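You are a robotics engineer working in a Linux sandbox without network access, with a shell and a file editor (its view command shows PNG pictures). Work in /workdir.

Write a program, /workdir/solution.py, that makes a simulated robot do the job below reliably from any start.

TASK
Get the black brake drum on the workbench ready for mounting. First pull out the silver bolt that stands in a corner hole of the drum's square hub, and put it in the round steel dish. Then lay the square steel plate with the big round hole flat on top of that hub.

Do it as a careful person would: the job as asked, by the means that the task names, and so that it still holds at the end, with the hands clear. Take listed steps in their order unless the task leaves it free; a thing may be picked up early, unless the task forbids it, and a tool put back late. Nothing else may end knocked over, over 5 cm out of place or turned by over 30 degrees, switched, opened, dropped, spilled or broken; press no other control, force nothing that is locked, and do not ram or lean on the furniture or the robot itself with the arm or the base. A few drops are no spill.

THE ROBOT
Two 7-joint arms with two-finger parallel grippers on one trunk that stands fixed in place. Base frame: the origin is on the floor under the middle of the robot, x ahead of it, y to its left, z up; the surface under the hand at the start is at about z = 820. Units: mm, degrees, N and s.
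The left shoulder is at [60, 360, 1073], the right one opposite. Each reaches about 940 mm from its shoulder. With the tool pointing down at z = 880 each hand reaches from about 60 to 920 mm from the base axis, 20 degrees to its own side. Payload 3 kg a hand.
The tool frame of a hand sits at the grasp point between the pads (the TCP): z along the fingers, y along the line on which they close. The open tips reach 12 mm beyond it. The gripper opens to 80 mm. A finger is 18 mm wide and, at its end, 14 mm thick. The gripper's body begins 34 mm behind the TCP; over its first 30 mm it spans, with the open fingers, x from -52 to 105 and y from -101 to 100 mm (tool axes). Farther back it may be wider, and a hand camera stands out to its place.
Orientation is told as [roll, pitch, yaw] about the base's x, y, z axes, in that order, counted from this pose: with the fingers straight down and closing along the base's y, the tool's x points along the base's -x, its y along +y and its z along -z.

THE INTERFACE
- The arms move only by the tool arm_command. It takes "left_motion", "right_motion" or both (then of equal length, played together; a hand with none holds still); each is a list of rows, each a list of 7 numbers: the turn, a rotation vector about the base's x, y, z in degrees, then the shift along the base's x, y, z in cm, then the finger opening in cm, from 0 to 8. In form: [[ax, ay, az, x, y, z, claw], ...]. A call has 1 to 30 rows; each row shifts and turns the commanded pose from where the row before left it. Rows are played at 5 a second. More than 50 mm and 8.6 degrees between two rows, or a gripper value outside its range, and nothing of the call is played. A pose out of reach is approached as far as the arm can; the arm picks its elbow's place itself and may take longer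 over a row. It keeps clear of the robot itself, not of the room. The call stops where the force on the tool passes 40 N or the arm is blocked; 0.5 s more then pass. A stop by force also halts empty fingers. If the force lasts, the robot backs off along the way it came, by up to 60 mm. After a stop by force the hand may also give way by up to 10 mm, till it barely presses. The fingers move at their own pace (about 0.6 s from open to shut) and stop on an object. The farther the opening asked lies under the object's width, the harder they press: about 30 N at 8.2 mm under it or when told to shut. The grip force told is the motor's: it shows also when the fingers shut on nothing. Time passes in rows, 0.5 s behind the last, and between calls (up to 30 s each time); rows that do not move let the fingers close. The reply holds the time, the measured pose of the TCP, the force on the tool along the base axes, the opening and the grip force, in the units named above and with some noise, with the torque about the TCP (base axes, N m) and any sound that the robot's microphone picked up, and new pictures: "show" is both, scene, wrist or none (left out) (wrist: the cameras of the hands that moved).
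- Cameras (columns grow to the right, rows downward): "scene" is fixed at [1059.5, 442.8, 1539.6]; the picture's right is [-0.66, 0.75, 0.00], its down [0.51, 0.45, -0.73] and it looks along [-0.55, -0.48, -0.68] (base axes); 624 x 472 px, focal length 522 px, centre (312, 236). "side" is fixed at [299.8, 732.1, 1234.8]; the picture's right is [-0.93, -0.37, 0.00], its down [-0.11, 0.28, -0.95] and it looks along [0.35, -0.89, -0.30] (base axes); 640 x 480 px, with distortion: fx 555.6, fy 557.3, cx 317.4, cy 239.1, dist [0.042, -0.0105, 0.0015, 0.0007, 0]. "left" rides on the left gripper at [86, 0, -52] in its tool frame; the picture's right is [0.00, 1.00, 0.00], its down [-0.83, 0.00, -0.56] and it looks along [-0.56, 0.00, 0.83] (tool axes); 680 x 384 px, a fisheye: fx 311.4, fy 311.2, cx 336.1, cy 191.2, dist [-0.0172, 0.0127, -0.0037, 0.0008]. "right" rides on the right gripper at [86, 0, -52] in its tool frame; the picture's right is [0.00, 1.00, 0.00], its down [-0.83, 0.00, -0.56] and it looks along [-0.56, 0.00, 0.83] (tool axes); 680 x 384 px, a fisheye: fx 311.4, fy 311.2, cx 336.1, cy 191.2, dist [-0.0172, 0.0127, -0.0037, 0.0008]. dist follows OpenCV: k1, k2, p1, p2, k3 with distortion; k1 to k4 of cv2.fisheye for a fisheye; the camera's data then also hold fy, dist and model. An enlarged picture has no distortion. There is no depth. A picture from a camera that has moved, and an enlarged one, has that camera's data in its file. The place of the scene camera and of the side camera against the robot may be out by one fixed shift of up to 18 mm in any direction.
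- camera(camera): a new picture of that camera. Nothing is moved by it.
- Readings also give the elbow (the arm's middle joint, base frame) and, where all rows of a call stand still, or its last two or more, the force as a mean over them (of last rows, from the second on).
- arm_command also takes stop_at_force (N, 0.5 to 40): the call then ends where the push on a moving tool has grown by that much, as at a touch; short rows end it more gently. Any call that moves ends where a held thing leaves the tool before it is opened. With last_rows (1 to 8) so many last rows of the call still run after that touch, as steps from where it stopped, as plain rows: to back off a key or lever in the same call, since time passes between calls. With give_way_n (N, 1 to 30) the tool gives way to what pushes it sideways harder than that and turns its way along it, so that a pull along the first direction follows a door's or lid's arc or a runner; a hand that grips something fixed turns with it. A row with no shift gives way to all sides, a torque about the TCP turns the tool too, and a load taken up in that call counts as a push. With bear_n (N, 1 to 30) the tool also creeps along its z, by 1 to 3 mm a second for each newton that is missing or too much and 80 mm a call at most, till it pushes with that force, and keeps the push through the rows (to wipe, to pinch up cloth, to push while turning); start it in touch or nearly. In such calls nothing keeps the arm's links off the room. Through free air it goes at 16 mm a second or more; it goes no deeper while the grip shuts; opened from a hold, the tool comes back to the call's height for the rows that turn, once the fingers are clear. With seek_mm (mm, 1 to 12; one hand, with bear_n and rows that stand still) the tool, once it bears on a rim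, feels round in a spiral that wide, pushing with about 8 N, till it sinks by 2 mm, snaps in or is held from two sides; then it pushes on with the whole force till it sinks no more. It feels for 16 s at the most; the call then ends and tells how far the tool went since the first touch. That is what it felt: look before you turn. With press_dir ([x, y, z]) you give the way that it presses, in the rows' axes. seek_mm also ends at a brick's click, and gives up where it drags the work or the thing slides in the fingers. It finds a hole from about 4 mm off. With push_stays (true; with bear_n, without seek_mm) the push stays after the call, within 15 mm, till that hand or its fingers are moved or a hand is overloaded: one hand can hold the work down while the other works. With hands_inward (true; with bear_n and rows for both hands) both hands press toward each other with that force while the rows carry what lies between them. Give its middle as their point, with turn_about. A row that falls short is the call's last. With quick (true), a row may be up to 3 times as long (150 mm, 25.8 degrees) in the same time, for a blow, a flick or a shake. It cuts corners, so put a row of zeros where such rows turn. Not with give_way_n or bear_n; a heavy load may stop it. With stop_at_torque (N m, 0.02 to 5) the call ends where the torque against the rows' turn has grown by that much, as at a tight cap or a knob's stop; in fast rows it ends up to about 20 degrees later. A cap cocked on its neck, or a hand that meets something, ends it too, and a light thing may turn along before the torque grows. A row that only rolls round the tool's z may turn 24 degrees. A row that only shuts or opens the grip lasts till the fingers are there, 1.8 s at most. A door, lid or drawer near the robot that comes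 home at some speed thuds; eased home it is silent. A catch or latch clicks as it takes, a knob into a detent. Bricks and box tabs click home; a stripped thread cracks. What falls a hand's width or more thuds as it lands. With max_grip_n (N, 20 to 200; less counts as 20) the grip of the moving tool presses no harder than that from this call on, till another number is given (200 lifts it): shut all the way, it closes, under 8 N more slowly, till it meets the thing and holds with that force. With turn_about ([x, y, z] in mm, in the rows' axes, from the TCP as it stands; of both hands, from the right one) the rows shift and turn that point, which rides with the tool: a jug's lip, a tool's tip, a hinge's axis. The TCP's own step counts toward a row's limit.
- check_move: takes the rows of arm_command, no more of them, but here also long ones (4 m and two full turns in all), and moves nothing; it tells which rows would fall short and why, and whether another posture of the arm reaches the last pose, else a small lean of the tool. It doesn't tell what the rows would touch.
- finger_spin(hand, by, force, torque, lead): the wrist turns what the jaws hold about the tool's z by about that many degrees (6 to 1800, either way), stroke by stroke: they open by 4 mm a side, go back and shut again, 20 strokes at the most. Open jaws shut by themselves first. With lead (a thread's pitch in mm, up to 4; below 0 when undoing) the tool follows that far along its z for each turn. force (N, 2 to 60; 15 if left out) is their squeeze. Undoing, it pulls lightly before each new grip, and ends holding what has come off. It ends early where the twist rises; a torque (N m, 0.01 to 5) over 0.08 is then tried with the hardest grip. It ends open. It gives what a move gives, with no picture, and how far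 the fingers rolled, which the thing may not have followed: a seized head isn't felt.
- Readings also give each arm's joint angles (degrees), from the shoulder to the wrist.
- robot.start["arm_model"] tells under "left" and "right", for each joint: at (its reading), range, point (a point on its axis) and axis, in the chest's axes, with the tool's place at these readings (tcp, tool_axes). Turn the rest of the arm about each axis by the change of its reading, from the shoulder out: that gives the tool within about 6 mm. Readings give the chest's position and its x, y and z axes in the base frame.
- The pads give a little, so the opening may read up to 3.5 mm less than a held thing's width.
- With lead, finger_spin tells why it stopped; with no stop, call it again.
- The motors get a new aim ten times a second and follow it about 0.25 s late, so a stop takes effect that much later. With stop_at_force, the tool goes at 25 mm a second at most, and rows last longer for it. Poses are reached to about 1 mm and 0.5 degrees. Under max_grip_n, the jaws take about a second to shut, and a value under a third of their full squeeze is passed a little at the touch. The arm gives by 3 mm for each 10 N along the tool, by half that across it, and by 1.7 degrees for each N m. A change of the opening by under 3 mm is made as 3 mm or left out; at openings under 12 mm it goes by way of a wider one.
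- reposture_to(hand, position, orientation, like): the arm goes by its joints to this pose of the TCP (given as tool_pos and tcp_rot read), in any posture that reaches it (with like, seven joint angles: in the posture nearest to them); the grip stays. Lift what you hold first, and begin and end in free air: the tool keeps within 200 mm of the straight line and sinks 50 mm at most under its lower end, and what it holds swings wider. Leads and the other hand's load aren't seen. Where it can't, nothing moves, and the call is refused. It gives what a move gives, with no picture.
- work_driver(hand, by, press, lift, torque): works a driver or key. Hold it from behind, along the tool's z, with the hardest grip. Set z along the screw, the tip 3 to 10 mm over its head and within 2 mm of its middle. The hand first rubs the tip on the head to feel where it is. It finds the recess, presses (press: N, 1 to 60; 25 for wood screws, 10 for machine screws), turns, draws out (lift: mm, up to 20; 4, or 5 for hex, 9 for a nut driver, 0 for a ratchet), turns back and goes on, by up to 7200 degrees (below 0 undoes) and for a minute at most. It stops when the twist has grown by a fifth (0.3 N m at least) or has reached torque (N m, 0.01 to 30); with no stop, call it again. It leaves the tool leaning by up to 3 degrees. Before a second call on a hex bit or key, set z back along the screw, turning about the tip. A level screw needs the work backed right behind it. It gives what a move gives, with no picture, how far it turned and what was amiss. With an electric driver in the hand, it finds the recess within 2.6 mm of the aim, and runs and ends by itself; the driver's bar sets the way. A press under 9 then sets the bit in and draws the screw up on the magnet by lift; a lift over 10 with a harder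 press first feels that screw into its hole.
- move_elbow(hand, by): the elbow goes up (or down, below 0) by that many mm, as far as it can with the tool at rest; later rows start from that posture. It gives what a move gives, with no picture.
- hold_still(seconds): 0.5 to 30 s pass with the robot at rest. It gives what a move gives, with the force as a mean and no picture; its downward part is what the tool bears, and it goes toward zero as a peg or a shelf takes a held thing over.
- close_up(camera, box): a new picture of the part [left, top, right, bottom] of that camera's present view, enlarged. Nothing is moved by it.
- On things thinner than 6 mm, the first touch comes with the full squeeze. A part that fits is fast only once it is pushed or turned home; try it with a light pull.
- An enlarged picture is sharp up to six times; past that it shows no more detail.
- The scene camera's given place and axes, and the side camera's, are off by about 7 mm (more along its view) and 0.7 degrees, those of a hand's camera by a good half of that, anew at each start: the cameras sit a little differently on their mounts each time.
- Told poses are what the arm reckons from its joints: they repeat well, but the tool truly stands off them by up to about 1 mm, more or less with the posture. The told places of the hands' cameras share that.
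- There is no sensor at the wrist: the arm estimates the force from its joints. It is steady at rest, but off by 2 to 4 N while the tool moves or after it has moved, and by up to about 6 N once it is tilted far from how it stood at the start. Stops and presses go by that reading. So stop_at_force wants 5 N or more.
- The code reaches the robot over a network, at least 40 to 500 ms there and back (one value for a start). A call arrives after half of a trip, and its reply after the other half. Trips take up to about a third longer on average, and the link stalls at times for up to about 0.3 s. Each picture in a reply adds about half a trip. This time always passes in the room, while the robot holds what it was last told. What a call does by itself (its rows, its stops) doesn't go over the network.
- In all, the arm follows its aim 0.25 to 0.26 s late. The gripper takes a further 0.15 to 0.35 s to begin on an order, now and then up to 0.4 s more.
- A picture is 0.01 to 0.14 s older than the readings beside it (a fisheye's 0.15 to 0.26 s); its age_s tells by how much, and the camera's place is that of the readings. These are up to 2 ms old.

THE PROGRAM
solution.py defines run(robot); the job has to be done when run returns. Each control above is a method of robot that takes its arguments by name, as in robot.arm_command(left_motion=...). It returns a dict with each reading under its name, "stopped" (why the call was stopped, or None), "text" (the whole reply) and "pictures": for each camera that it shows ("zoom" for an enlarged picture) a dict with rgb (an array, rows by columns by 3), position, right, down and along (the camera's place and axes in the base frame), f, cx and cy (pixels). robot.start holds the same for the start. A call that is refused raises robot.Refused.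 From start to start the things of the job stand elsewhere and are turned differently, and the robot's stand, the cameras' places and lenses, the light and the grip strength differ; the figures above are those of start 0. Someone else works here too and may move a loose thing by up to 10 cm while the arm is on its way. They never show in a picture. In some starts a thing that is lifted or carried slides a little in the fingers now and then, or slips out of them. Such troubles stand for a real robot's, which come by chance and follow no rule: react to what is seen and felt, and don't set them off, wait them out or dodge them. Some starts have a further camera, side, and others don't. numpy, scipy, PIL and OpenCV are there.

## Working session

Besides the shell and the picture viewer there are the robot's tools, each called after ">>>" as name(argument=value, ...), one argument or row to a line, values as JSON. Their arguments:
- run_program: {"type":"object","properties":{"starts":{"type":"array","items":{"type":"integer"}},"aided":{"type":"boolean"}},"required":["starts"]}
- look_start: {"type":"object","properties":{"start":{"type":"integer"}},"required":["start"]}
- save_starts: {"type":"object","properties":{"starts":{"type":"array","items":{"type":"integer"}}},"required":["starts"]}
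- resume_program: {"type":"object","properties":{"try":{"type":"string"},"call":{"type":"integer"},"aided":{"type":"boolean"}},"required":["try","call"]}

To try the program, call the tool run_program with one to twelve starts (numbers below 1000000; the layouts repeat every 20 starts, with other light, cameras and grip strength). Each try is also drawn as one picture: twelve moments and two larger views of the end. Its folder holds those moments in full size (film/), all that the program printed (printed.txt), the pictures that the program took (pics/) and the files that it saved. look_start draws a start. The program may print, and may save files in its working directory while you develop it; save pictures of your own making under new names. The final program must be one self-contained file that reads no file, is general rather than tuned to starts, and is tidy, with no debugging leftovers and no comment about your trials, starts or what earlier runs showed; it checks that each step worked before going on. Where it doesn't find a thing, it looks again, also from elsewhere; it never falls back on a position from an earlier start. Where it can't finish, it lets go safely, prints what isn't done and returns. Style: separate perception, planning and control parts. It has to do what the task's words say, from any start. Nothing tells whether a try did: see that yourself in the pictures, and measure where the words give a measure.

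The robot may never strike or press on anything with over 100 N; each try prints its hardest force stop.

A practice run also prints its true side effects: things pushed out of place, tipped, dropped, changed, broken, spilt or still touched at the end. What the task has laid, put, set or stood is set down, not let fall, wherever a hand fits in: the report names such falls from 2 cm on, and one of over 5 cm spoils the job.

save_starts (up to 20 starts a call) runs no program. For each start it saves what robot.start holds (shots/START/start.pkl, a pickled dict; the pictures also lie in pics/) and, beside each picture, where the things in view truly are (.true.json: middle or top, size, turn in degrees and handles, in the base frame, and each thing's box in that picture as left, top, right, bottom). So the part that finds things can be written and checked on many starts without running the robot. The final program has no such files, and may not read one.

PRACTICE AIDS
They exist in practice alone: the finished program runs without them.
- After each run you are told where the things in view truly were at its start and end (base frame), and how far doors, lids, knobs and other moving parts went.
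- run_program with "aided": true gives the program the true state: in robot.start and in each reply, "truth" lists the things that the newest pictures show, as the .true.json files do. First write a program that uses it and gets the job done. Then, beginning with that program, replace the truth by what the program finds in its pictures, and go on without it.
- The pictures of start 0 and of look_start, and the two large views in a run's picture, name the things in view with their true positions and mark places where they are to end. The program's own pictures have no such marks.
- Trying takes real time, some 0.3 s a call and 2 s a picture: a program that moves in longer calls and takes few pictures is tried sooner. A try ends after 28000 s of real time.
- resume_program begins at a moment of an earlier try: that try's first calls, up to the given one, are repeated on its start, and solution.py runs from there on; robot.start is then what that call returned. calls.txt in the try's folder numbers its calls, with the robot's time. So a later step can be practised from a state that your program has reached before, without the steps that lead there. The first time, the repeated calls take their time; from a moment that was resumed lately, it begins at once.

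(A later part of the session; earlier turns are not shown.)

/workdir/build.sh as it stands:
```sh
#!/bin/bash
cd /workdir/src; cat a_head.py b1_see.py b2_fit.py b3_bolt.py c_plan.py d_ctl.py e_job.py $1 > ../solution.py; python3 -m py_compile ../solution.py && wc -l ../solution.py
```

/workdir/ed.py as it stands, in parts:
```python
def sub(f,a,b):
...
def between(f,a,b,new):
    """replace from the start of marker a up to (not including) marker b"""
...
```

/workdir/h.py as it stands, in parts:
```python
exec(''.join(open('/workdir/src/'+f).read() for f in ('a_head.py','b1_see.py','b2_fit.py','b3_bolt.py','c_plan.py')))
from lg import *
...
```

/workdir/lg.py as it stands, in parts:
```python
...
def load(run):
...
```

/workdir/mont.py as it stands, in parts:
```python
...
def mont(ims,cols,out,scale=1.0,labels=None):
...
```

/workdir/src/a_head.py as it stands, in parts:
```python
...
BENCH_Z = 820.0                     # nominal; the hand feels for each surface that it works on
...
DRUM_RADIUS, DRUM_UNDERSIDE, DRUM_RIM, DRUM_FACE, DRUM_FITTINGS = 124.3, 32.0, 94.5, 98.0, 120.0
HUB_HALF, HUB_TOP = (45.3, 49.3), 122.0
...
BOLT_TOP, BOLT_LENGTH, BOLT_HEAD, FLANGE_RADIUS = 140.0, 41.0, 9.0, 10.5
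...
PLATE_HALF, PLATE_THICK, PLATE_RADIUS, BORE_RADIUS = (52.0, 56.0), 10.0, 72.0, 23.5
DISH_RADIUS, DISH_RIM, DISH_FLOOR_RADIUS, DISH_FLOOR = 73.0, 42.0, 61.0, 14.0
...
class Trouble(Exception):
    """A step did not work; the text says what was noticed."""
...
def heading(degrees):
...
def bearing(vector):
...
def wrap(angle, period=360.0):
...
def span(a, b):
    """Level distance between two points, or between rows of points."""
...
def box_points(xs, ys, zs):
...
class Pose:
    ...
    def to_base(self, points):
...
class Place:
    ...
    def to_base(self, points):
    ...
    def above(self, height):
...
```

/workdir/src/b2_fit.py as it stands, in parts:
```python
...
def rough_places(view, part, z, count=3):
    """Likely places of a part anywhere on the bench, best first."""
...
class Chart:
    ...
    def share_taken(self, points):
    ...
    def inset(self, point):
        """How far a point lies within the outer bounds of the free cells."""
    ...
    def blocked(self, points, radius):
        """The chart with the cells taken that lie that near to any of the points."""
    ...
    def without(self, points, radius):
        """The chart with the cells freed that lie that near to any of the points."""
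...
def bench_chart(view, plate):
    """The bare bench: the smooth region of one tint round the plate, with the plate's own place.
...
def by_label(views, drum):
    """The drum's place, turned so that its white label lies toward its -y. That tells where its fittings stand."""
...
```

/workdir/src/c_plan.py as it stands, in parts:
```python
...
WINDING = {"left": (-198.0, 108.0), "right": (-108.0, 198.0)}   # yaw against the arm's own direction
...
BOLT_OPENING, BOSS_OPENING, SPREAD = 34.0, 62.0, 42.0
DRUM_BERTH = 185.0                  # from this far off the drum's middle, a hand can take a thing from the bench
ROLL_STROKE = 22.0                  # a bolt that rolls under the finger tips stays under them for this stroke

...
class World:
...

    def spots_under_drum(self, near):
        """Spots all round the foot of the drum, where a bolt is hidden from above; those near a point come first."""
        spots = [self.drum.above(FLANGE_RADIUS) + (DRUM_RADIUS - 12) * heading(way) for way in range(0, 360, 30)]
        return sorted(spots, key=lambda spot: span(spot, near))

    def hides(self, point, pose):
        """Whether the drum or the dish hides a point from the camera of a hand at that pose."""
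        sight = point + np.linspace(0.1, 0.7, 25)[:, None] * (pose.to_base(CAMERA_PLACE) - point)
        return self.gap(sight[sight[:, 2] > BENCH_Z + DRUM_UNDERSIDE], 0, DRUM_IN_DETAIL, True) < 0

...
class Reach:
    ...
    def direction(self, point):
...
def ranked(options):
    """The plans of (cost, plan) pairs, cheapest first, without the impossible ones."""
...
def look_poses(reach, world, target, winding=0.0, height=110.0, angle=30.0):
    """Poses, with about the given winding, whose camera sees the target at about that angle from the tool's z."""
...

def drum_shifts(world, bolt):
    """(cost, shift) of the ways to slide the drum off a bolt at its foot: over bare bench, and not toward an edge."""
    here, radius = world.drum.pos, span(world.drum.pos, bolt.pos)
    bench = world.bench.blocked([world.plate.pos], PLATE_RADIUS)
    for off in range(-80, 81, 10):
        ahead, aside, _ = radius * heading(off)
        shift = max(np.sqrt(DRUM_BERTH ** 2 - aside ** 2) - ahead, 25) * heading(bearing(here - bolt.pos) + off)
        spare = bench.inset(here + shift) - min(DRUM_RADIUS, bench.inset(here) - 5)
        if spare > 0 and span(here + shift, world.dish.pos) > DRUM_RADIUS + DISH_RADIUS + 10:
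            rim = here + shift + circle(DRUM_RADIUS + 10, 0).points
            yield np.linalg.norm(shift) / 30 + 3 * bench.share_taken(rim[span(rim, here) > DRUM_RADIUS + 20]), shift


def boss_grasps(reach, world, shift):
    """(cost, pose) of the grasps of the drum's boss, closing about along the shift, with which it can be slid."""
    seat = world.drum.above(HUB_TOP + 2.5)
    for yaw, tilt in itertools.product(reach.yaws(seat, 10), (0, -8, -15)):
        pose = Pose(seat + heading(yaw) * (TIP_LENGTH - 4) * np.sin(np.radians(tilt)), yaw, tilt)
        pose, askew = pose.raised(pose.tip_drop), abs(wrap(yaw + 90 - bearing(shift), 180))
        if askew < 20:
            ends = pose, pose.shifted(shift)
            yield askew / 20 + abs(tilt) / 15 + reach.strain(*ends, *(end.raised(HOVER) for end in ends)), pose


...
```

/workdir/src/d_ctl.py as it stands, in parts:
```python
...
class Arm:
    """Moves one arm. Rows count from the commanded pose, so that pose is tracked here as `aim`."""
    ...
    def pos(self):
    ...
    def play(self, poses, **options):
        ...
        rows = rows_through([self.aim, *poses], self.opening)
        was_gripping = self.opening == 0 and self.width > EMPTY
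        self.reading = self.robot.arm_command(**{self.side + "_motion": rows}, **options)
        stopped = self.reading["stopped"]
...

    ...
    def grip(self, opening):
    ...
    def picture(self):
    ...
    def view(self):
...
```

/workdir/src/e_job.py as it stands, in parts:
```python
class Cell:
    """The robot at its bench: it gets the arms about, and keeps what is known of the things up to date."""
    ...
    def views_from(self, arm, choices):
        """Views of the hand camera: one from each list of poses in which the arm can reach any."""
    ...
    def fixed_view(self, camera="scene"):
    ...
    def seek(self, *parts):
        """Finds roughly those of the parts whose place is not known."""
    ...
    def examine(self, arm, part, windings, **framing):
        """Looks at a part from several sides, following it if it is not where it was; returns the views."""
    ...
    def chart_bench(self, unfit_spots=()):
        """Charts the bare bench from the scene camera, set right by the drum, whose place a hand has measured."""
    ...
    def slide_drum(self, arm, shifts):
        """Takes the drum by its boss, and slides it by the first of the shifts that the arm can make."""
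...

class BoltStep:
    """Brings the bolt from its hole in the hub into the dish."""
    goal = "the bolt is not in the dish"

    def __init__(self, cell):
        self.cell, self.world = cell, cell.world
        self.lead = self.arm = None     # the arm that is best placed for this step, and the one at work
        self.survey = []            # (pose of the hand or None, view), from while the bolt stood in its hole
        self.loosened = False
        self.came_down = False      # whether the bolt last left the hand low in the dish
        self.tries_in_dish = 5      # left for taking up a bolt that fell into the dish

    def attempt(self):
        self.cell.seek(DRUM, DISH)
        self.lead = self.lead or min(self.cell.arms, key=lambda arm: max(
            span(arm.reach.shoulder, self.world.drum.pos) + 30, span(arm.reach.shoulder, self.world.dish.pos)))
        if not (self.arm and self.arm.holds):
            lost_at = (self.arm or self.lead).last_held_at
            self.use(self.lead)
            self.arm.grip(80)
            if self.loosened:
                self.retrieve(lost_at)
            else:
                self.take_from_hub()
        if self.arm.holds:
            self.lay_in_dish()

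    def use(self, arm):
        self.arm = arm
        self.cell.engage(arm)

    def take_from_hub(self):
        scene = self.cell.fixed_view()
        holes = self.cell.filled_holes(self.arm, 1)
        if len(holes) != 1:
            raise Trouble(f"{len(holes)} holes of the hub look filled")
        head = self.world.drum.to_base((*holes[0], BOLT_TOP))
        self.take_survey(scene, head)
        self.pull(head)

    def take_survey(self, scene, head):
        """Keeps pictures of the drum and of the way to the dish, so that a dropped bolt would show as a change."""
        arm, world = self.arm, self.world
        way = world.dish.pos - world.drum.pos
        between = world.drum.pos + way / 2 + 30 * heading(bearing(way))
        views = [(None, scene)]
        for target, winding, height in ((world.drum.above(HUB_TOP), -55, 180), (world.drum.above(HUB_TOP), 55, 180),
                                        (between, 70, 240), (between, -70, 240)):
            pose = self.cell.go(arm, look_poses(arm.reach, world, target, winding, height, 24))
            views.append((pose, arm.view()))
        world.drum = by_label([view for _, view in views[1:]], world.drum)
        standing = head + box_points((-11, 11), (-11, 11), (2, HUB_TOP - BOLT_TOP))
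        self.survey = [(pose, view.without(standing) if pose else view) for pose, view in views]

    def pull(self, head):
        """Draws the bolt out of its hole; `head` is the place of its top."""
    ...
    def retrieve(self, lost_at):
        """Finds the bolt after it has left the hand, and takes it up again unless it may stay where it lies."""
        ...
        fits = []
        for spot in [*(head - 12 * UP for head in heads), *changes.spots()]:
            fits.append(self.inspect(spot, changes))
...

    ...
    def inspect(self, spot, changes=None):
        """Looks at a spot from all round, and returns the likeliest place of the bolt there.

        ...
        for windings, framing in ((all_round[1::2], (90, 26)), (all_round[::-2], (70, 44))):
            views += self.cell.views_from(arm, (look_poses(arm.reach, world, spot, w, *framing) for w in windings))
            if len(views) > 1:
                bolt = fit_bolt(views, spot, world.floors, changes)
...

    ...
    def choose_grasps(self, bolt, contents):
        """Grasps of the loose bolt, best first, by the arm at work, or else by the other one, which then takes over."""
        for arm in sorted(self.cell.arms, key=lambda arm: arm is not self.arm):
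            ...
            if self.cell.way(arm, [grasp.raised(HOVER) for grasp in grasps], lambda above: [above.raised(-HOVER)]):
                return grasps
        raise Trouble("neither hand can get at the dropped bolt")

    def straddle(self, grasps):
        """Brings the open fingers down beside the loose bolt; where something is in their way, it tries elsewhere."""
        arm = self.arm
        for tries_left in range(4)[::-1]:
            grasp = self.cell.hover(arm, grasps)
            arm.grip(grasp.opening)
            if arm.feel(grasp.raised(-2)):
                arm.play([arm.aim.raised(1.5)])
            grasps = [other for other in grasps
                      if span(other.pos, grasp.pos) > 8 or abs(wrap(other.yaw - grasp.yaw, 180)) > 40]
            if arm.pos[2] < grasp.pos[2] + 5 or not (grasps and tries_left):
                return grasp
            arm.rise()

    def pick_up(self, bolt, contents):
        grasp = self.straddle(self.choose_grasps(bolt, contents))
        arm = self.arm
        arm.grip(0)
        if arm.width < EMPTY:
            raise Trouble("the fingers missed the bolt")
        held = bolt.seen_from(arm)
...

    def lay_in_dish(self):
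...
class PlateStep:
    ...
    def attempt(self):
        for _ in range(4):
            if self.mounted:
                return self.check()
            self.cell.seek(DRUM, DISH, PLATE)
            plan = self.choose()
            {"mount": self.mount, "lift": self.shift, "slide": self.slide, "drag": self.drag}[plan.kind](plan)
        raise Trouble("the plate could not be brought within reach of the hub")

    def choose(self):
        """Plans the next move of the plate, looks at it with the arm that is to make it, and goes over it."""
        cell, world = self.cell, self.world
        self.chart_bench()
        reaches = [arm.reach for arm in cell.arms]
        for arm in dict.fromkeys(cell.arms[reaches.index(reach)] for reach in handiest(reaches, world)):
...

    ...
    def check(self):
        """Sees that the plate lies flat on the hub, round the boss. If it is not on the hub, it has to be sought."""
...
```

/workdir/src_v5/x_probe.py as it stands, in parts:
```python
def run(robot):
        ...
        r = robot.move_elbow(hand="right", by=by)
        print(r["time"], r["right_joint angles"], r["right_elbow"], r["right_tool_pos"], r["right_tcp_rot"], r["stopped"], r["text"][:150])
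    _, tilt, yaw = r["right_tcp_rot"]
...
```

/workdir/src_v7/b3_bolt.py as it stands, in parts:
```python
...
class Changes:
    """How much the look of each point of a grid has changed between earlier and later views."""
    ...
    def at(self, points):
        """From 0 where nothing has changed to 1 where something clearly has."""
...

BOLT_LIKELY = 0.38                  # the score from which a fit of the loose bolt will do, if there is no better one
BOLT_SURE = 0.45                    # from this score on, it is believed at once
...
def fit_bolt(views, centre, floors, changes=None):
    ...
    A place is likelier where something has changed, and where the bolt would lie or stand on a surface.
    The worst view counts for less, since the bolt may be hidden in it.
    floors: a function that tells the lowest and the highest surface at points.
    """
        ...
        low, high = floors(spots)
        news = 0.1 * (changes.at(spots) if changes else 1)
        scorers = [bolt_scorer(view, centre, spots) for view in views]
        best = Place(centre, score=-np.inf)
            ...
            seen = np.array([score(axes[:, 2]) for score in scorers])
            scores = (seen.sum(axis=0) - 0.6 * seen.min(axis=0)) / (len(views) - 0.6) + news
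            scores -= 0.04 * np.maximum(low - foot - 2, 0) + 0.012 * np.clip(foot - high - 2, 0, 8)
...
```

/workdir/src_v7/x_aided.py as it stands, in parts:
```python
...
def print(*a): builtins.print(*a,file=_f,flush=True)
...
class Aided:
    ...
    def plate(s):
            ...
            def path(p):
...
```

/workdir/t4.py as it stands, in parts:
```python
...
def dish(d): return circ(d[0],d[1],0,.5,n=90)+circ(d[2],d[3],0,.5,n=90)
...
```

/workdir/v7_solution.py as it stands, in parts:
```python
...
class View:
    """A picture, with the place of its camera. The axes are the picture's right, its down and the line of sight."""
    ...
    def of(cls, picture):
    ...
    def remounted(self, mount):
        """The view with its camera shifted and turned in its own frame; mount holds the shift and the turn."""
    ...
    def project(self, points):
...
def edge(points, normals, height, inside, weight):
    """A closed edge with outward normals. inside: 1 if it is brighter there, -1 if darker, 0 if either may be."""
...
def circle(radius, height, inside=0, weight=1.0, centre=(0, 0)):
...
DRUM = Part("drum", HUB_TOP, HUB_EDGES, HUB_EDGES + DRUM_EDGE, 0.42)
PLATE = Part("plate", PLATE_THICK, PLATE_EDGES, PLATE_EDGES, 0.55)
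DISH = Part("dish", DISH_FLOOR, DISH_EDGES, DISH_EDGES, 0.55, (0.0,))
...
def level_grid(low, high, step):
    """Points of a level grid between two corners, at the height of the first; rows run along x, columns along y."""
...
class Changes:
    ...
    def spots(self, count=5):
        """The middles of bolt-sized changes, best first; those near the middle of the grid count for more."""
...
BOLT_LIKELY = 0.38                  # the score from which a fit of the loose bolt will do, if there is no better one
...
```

```bash
cd /workdir && python3 - <<'E'
from ed import *
sub('e_job.py','        self.chart_bench()\n','        cell.chart_bench(self.unfit_spots)\n')
between('e_job.py','''        for _ in range(4):
            if self.mounted:''','''    def choose(self):''','''        for _ in range(4):
            if not self.mounted:
                self.cell.seek(DRUM, DISH, PLATE)
                plan = self.choose()
                {"mount": self.mount, "lift": self.shift, "slide": self.slide, "drag": self.drag}[plan.kind](plan)
        if not self.mounted:
            raise Trouble("the plate could not be brought within reach of the hub")
        self.check()

''')
between('e_job.py','''class BoltStep:''','''    def use(self, arm):''','''class BoltStep:
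    """Brings the bolt from its hole in the hub into the dish."""

    def __init__(self, cell):
        self.cell, self.world = cell, cell.world
        self.lead = self.arm = None     # the arm that is best placed for this step, and the one at work
        self.survey = []            # (pose of the hand or None, view), from while the bolt's place was known
        self.loosened = self.delivered = False
        self.came_down = False      # whether the bolt last left the hand low in the dish
        self.tries_in_dish = 5      # left for taking up a bolt that fell into the dish
        self.drum_home = None       # where the drum belongs, once it has been slid off a dropped bolt

    @property
    def goal(self):
        return "the drum is not back in its place" if self.delivered else "the bolt is not in the dish"

    def attempt(self):
        self.cell.seek(DRUM, DISH)
        self.lead = self.lead or min(self.cell.arms, key=lambda arm: max(
            span(arm.reach.shoulder, self.world.drum.pos) + 30, span(arm.reach.shoulder, self.world.dish.pos)))
        if not self.delivered:
            self.deliver()
        if self.drum_home is not None:
            self.put_drum_back()

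    def deliver(self):
        if not (self.arm and self.arm.holds):
            lost_at = (self.arm or self.lead).last_held_at
            self.use(self.lead)
            self.arm.grip(80)
            if self.loosened:
                self.retrieve(lost_at)
            else:
                self.take_from_hub()
        if self.arm.holds:
            self.lay_in_dish()
        self.delivered = True

''')
sub('e_job.py','''        self.take_survey(scene, head)
        self.pull(head)

    def take_survey(self, scene, head):
        """Keeps pictures of the drum and of the way to the dish, so that a dropped bolt would show as a change."""
''','''        self.take_survey(scene, head + box_points((-11, 11), (-11, 11), (2, HUB_TOP - BOLT_TOP)))
        self.pull(head)

    def take_survey(self, scene, bolt_space):
        """Keeps pictures of the drum and of the way to the dish, so that a dropped bolt would show as a change."""
''')
sub('e_job.py','''        standing = head + box_points((-11, 11), (-11, 11), (2, HUB_TOP - BOLT_TOP))
        self.survey = [(pose, view.without(standing) if pose else view) for pose, view in views]
''','''        self.survey = [(pose, view.without(bolt_space) if pose else view) for pose, view in views]
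''')
sub('e_job.py','''*changes.spots()]:''','''*changes.spots(), *world.spots_under_drum(lost_at)]:''')
sub('e_job.py','''            views += self.cell.views_from(arm, (look_poses(arm.reach, world, spot, w, *framing) for w in windings))
''','''            choices = (look_poses(arm.reach, world, spot, winding, *framing) for winding in windings)
            views += self.cell.views_from(arm, ([p for p in poses if not world.hides(spot, p)] for poses in choices))
''')
sub('e_job.py','''        """Grasps of the loose bolt, best first, by the arm at work, or else by the other one, which then takes over."""''',
'''        """Grasps of the loose bolt, best first, by the arm at work, or else by the other one, which then takes over."""''')
sub('e_job.py','''                return grasps
        raise Trouble("neither hand can get at the dropped bolt")
''','''                return grasps
        return []

    def uncover(self, bolt):
        """Slides the drum off a bolt that lies at its foot, and returns the bolt's place after that."""
        cell, world = self.cell, self.world
        cell.chart_bench()
        self.use(self.lead)
        if self.drum_home is None:
            self.drum_home = world.drum.pos
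        cell.slide_drum(self.arm, ranked(drum_shifts(world, bolt)) if world.bench else [])
        bolt = self.inspect(bolt.pos)
        if bolt.score < BOLT_LIKELY:
            raise Trouble("the bolt does not show where the drum stood over it")
        self.take_survey(cell.fixed_view(), bolt.to_base(box_points((-11, 11), (-11, 11), (-22, 22))))
        return bolt

    def put_drum_back(self):
        self.use(self.lead)
        self.cell.slide_drum(self.arm, [self.drum_home - self.world.drum.pos])
        if span(self.world.drum.pos, self.drum_home) > 20:
            raise Trouble("the drum did not slide back")
''')
sub('e_job.py','''        grasp = self.straddle(self.choose_grasps(bolt, contents))
        arm = self.arm
''','''        grasps = self.choose_grasps(bolt, contents)
        if not grasps and bolt.pos[2] < BENCH_Z + DRUM_UNDERSIDE and span(bolt.pos, self.world.drum.pos) < DRUM_BERTH:
            bolt = self.uncover(bolt)
            grasps = self.choose_grasps(bolt, contents)
        if not grasps:
            raise Trouble("neither hand can get at the dropped bolt")
        grasp, arm = self.straddle(grasps), self.arm
''')
E
cat > src/x_trace.py <<'E'

_insp = BoltStep.inspect
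def _t2(self):
    for n, kw, r in self.cell.robot.log[::-1]:
        T = [] if isinstance(r, str) else r.get('truth') or []; T = T['things'] if isinstance(T, dict) else T
        for t in T:
            if 'silver' in t['name']: return np.array(t['centre'])
def _inspect(self, spot, changes=None):
    n0 = len(self.cell.robot.log)
    b = _insp(self, spot, changes); t = _t2(self)
    nv = sum(n == 'camera' for n, kw, r in self.cell.robot.log[n0:])
    if t is None or span(spot, t) < 50 or b.score > .38:
        print('insp v%d r%.0f s%.2f l%.0f' % (nv, span(b.pos, self.world.drum.pos), b.score, b.lean), '' if t is None else 'err %.0f tr %.0f' % (np.linalg.norm(b.pos - t), span(t, self.world.drum.pos)))
    return b
BoltStep.inspect = _inspect
_sd = Cell.slide_drum
def _slide(self, arm, shifts):
    p = self.world.drum
    _sd(self, arm, shifts)
    print('slid', np.round(shifts[0]), '->', np.round(self.world.drum.pos - p.pos), 'yaw %.0f' % (self.world.drum.yaw - p.yaw), 'inset %.0f' % self.world.bench.inset(p.pos))
Cell.slide_drum = _slide
E
./build.sh "x_trace.py x_dev.py"; awk 'length>120' src/[a-e]*.py
```

```text
2099 ../solution.py
```

>>> run_program(
  starts=[133],
  aided=true,
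)

```text
start 133: the program ran to its end; ended at 531 s after 312 calls; force stops 1, the hardest at 40 N; side effects: none; picture: runs/055_start133/film.png
truly, at the start (base frame, mm): silver flange bolt middle [555.0, 7.0, 939.0], turned -123.0 degrees; steel parts dish middle [567.0, -311.0, 841.0], turned 35.0 degrees; steel setting plate middle [758.0, 256.0, 825.0], turned 90.0 degrees; right brake drum middle [604.0, 14.0, 888.0], turned -123.0 degrees; nut middle [561.0, -301.0, 838.0], turned 100.0 degrees; washer middle [529.0, -301.0, 835.0], turned 30.0 degrees; washer middle [580.0, -274.0, 835.0], turned 30.0 degrees; nut middle [555.0, -341.0, 838.0], turned 40.0 degrees; nut middle [597.0, -323.0, 838.0], turned 70.0 degrees
truly, at the end (base frame, mm): silver flange bolt middle [578.0, -330.0, 842.0], turned 166.0 degrees; steel parts dish middle [567.0, -311.0, 841.0], turned 35.0 degrees; steel setting plate middle [605.0, 15.0, 947.0], turned 54.0 degrees; right brake drum middle [604.0, 14.0, 888.0], turned -123.0 degrees
[45 79s] Trouble: the right arm was stopped (stopped in row 12 (right hand): the held thing left the tool).
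[85 141s] insp v4 r149 s0.60 l80 err 2 tr 149
[95 164s] Trouble: the bolt has slipped out.
[135 228s] insp v4 r149 s0.65 l80 err 1 tr 149
[144 250s] Trouble: the fingers missed the bolt.
[185 313s] insp v4 r151 s0.66 l90 err 1 tr 151
[236 402s] insp v9 r345 s0.55 l80 err 1 tr 345
[259 441s] Trouble: the fingers did not get into the plate's hole.
```

```bash
cd /workdir && python3 - <<'E'
import pickle
L=pickle.load(open('/workdir/runs/055_start133/log.pkl','rb'))
s=L[0][2]
S={k:v for k,v in s.items() if k in('arm_model','chest position','chest axes')}
open('src/x_under.py','w').write('''
_S = %r
_run1 = run
def run(robot):
    robot.start = {**_S, **robot.start, 'pictures': {'scene': {'position': %r}}}
    init = Arm.__init__
    def _init(s, r, side):
        init(s, r, side)
        s.easy_joints = _S['arm_model'][side]['at']
    Arm.__init__ = _init
    deliver = BoltStep.deliver
    def _deliver(self):
        if not self.loosened:
            self.use(self.lead); self.arm.grip(80)
            self.cell.examine(self.arm, DRUM, (55, -55))
            self.take_survey(self.cell.fixed_view(), self.world.drum.above(130) + box_points((-1, 1), (-1, 1), (0,)))
            self.loosened = True
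            self.arm.last_held_at = np.array([570., -120, 1000])
        deliver(self)
    BoltStep.deliver = _deliver
    _run1(robot)
''' % (S, [float(v) for v in s['pictures']['scene']['position']]))
E
./build.sh "x_trace.py x_under.py x_dev.py"
```

```text
2120 ../solution.py
```

>>> resume_program(
  try="054_start133",
  call=143,
  aided=true,
)

```text
start 133: the program ran to its end; ended at 3760 s after 2023 calls; force stops 2, the hardest at 40 N; side effects: none; picture: runs/056_start133/film.png
truly, at the start (base frame, mm): silver flange bolt middle [555.0, 7.0, 939.0], turned -123.0 degrees; steel parts dish middle [567.0, -311.0, 841.0], turned 35.0 degrees; steel setting plate middle [758.0, 256.0, 825.0], turned 90.0 degrees; right brake drum middle [604.0, 14.0, 888.0], turned -123.0 degrees; nut middle [561.0, -301.0, 838.0], turned 100.0 degrees; washer middle [529.0, -301.0, 835.0], turned 30.0 degrees; washer middle [580.0, -274.0, 835.0], turned 30.0 degrees; nut middle [555.0, -341.0, 838.0], turned 40.0 degrees; nut middle [597.0, -323.0, 838.0], turned 70.0 degrees
truly, at the end (base frame, mm): silver flange bolt middle [594.0, -303.0, 842.0], turned 115.0 degrees; steel parts dish middle [567.0, -311.0, 841.0], turned 35.0 degrees; steel setting plate middle [609.0, 11.0, 947.0], turned 51.0 degrees; right brake drum middle [610.0, 12.0, 888.0], turned -129.0 degrees
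[123 451s] insp v9 r133 s0.43 l80 err 1 tr 133
[183 537s] insp v8 r134 s0.53 l80 err 2 tr 133
[192 559s] Trouble: the fingers missed the bolt.
[260 663s] insp v4 r117 s0.31 l90 err 11 tr 107
[314 762s] insp v4 r114 s0.37 l90 err 19 tr 107
[450 1012s] Trouble: the dropped bolt is nowhere to be seen.
[491 1078s] insp v4 r116 s0.31 l90 err 18 tr 107
[559 1202s] insp v4 r116 s0.35 l110 err 28 tr 107
[712 1481s] Trouble: the dropped bolt is nowhere to be seen.
[753 1547s] insp v4 r119 s0.31 l100 err 22 tr 107
[834 1690s] insp v9 r98 s0.53 l80 err 174 tr 107
[842 1728s] Trouble: the fingers missed the bolt.
[882 1790s] insp v4 r117 s0.33 l90 err 14 tr 107
[1027 2026s] insp v4 r117 s0.36 l110 err 29 tr 107
[1086 2136s] Trouble: the dropped bolt is nowhere to be seen.
[1125 2197s] insp v4 r118 s0.31 l70 err 19 tr 107
[1275 2455s] insp v4 r115 s0.38 l70 err 221 tr 107
[1300 2486s] insp v8 r107 s0.35 l80 err 1 tr 107
[1379 2642s] slid [ 84 -73   0.] -> [ 78 -67   0.] yaw -4 inset -61
[1391 2659s] Trouble: the bolt does not show where the drum stood over it.
[1487 2816s] insp v9 r72 s0.47 l80 err 137 tr 134
[1495 2854s] Trouble: the fingers missed the bolt.
[1581 2988s] insp v9 r44 s0.40 l100 err 170 tr 134
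[1608 3028s] insp v9 r71 s0.46 l80 err 138 tr 134
[1617 3069s] Trouble: the fingers missed the bolt.
[1700 3197s] insp v9 r48 s0.41 l90 err 168 tr 134
[1727 3238s] insp v9 r134 s0.58 l80 err 1 tr 134
[1739 3269s] Trouble: the fingers missed the bolt.
[1853 3443s] insp v9 r134 s0.60 l80 err 1 tr 135
[1875 3500s] slid [34 58  0.] -> [32 47  0.] yaw 0 inset 58
[1887 3517s] insp v4 r179 s0.70 l80 err 1 tr 179
[1957 3638s] insp v9 r320 s0.50 l80 err 1 tr 320
[1976 3684s] slid [-110   20    0.] -> [-104   18    0.] yaw -3 inset 71
```

```bash
cd /workdir && cat > /tmp/lk.py <<'E'
import sys; sys.path.insert(0,'/tmp')
from fiteval import *
from mont import mont
def load(run): return pickle.load(open('/workdir/runs/%s/log.pkl'%run,'rb'))
def views(L,a,b):
    for i in range(a,b):
        n,kw,r=L[i]
        if isinstance(r,dict):
            for c,p in r.get('pictures',{}).items():
                if 'rgb' not in p: continue
                v=S.View.of({**p,'rgb':cv2.imdecode(p['rgb'],1)})
                if c in r['mounts']: v=v.remounted(r['mounts'][c])
                yield i,c,v
def crop(v,pt,half=70,K=2,gamma=0.6):
    im=v.picture['rgb'][...,::-1]; im=np.uint8(255*(im/255.)**gamma)
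    q=v.project(np.array(pt,float))
    return cv2.resize(cv2.getRectSubPix(np.ascontiguousarray(im),(2*half,2*half),(float(q[0]),float(q[1]))),None,fx=K,fy=K,interpolation=cv2.INTER_CUBIC)
def truth(L,i,key):
    for n,kw,r in L[i::-1]:
        T=[] if isinstance(r,str) else r.get('truth') or []; T=T['things'] if isinstance(T,dict) else T
        for t in T:
            if key in t['name']: return np.array(t['centre'])
E
python3 - <<'E'
import sys; sys.path.insert(0,'/tmp'); sys.path.insert(0,'/workdir')
from lk import *
L=load('056_start133')
t=truth(L,1300,'silver'); d=truth(L,1300,'drum'); print(t,d)
V=list(views(L,1276,1301))
ims=[crop(v,t,55,3) for i,c,v in V]
lab=['%d r%.0f z%.0f a%.0f'%(i,S.span(v.pos,d),v.pos[2]-820,S.wrap(S.bearing(v.pos-d)-S.bearing(t-d))) for i,c,v in V]
mont(ims,4,'v/a.png',1,lab)
i,c,v=[x for x in views(L,1301,1379) if x[1]=='scene'][-1]
pl=S.rough_places(v,S.PLATE,820)[0]; ch=S.bench_chart(v,pl)
im=np.ascontiguousarray(v.picture['rgb'][...,::-1])
for q in v.project(ch.grid[::3,::3][~ch.taken[::3,::3]]): cv2.circle(im,tuple(np.int32(q)),1,(0,255,0),-1)
cv2.imwrite('v/b.png',im)
E
```

```text
[551. -79. 828.] [604.  14. 888.]
```

View /workdir/v/a.png

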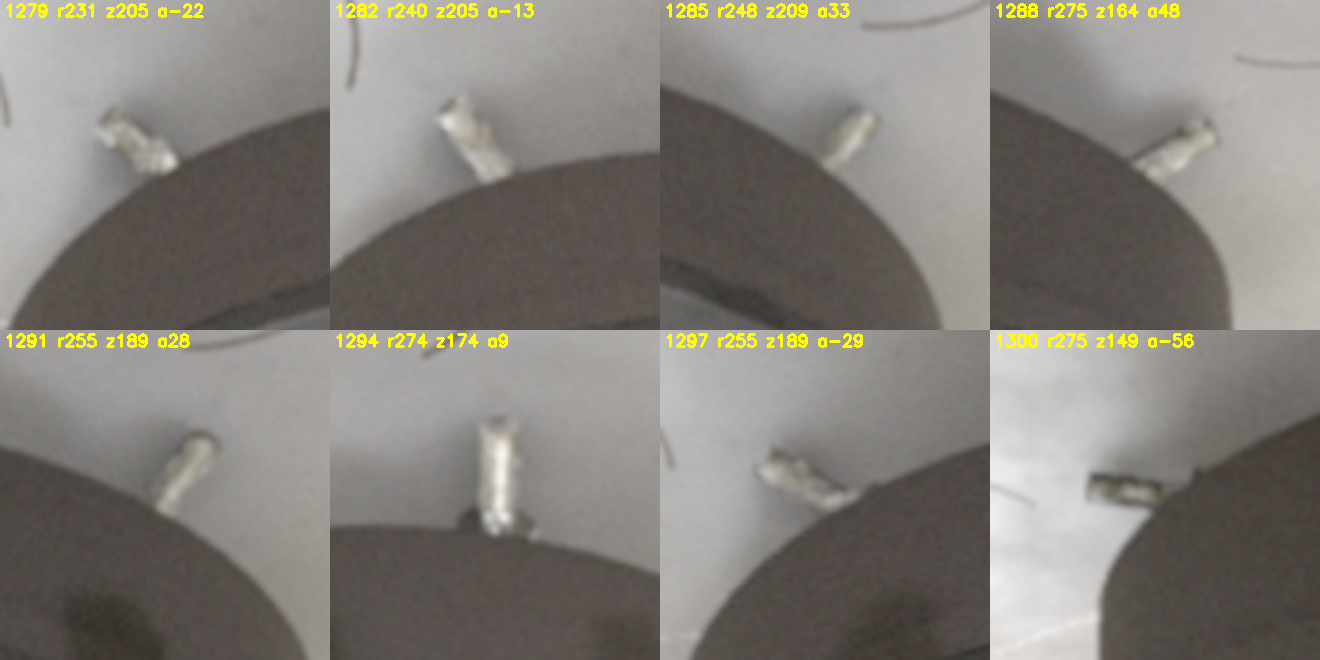

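View /workdir/v/b.png

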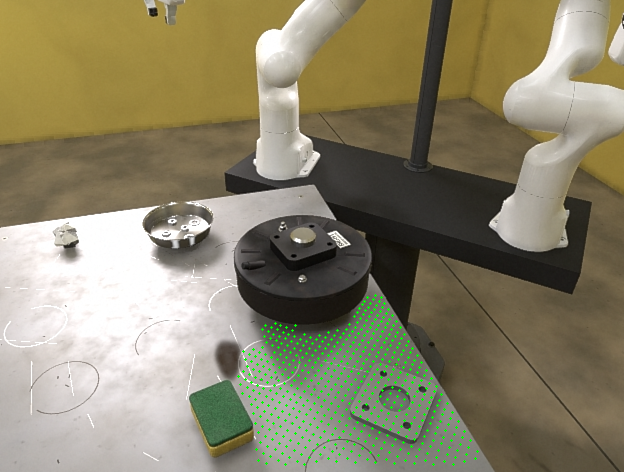

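```bash
cd /workdir && python3 - <<'E'
import sys; sys.path.insert(0,'/tmp'); sys.path.insert(0,'/workdir')
from lk import *
L=load('056_start133')
ims=[];lab=[]
for end,grip in ((834,842),(1487,1495),(1608,1617)):
    r=[x[2] for x in L[end:grip+1] if x[0]=='arm_command'][-1]; p=np.array(r['right_tool_pos'])-(0,0,8)
    d=truth(L,end,'drum'); print(end,p,d,S.span(p,d),S.bearing(p-d))
    for i,c,v in list(views(L,end-26,end+1))[::3]:
        ims.append(crop(v,p,55,2)); lab.append(i)
mont(ims,6,'v/a.png',1,lab)
E
```

```text
834 [663.  -18.7 924.9] [604.  14. 888.] 67.45583740492738 -28.996854592845953
1487 [620.8 -11.4 925. ] [682. -53. 888.] 74.00000000000004 145.79454206189527
1608 [621.9 -11.7 926.1] [682. -53. 888.] 72.92256166646919 145.50361680581753
```

View /workdir/v/a.png

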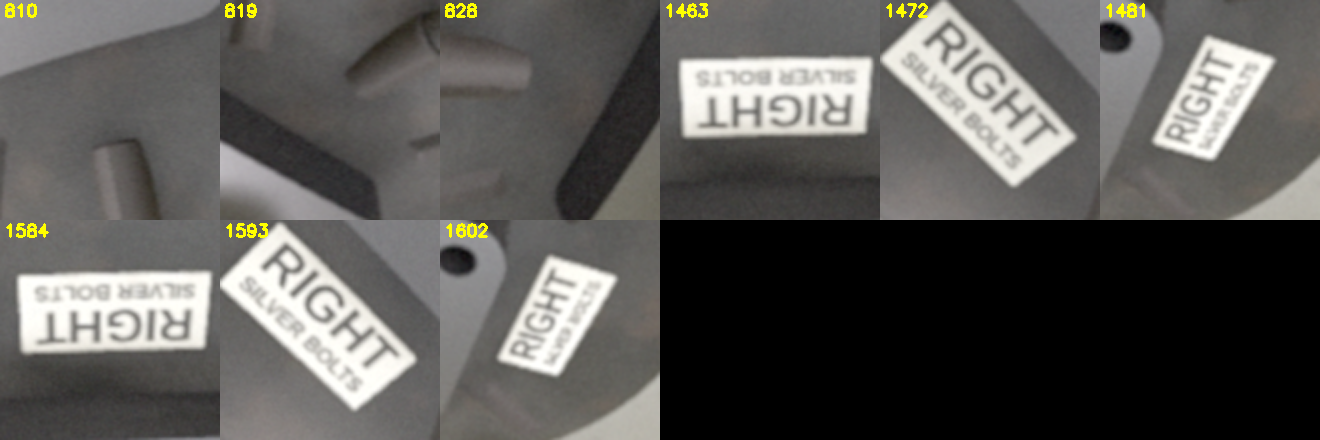

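```bash
cd /workdir && python3 - <<'E'
from ed import *
sub('b3_bolt.py','''        news = 0.1 * (changes.at(spots) if changes else 1)
''','''        prior = 0.1 * (changes.at(spots) if changes else 1) - 0.1 * (low >= BENCH_Z + DRUM_FACE)
''')
sub('b3_bolt.py','''(len(views) - 0.6) + news''','''(len(views) - 0.6) + prior''')
sub('b3_bolt.py','''    The worst view counts for less, since the bolt may be hidden in it.
''','''    On the black drum anything stands out, so more is asked there. The worst view counts for less, since the bolt
    may be hidden in it.
''')
sub('b3_bolt.py','''BOLT_LIKELY = 0.38 ''','''def change_under_drum(pairs, drum):
    """The spot of the bench, under the drum or at its foot, that has clearly changed between the views; or None."""
    body = circle(DRUM_RADIUS + 1, DRUM_UNDERSIDE - 2) + circle(DRUM_RADIUS + 3, DRUM_FACE) + circle(90, BOLT_TOP)
    middle = drum.above(FLANGE_RADIUS - 3)
    changes = Changes.between([(before.without(drum.to_base(body.points)), after) for before, after in pairs],
                              level_grid(middle - (180, 180, 0), middle + (180, 180, 0), 1.5))
    spots = (spot for spot in changes.spots() if span(spot, middle) < DRUM_RADIUS + 20)
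    return next((spot for spot in spots if changes.at(spot[None])[0] > 0.12), None)


BOLT_LIKELY = 0.38 ''')
between('c_plan.py','''    def spots_under_drum(''','''    def hides(''','')
between('c_plan.py','''def drum_shifts(''','''def boss_grasps(''','''def drum_shifts(world, spot):
    """(cost, shift) of the ways to slide the drum off a spot at its foot: over bare bench, and not toward an edge."""
    here, radius = world.drum.pos, span(world.drum.pos, spot)
    known = world.bench.without([here], DRUM_RADIUS - 10).without([world.dish.pos], DISH_RADIUS)
    bench = world.bench.blocked([world.plate.pos], PLATE_RADIUS)
    for off in range(-70, 71, 10):
        ahead, aside, _ = radius * heading(off)
        shift = max(np.sqrt(DRUM_BERTH ** 2 - aside ** 2) - ahead, 25) * heading(bearing(here - spot) + off)
        inset = known.inset(here + shift)
        if inset > DRUM_STANCE and span(here + shift, world.dish.pos) > DRUM_RADIUS + DISH_RADIUS + 10:
            rim = here + shift + circle(DRUM_RADIUS + 10, 0).points
            cost = np.linalg.norm(shift) / 30 + max(0, DRUM_RADIUS - inset) / 15
            yield cost + 2 * bench.share_taken(rim[span(rim, here) > DRUM_RADIUS + 20]), shift


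''')
sub('c_plan.py','''DRUM_BERTH = 185.0                  # from this far off the drum's middle, a hand can take a thing from the bench
''','''DRUM_BERTH = 185.0                  # this far off the drum's middle, a hand has room to take a thing from the bench
DRUM_STANCE = 85.0                  # this far from an edge of the bench, the drum stands safely on its studs
''')
between('e_job.py','''        between = world.drum.pos + way / 2''','''        world.drum = by_label(''','''        between = world.drum.pos + way / 2 + 30 * heading(bearing(way))
        foot = world.drum.pos + (DRUM_RADIUS - 20) * heading(bearing(way))
        inward = wrap(bearing(-way) - arm.reach.direction(foot) - np.mean(WINDING[arm.side])) + np.mean(WINDING[arm.side])
        hub = world.drum.above(HUB_TOP)
        choices = (look_poses(arm.reach, world, *look) for look in (
            (hub, -55, 180, 24), (hub, 55, 180, 24), (between, 70, 240, 24), (between, -70, 240, 24), (foot, inward, 90, 52)))
        views = [(None, scene)] + [(arm.aim, view) for view in self.cell.views_from(arm, choices)]
''')
E
sed -n '/def take_survey/,/def pull/p' src/e_job.py
```

```text
    def take_survey(self, scene, bolt_space):
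        """Keeps pictures of the drum and of the way to the dish, so that a dropped bolt would show as a change."""
        arm, world = self.arm, self.world
        way = world.dish.pos - world.drum.pos
        between = world.drum.pos + way / 2 + 30 * heading(bearing(way))
        foot = world.drum.pos + (DRUM_RADIUS - 20) * heading(bearing(way))
        inward = wrap(bearing(-way) - arm.reach.direction(foot) - np.mean(WINDING[arm.side])) + np.mean(WINDING[arm.side])
        hub = world.drum.above(HUB_TOP)
        choices = (look_poses(arm.reach, world, *look) for look in (
            (hub, -55, 180, 24), (hub, 55, 180, 24), (between, 70, 240, 24), (between, -70, 240, 24), (foot, inward, 90, 52)))
        views = [(None, scene)] + [(arm.aim, view) for view in self.cell.views_from(arm, choices)]
        world.drum = by_label([view for _, view in views[1:]], world.drum)
        self.survey = [(pose, view.without(bolt_space) if pose else view) for pose, view in views]

    def pull(self, head):
```

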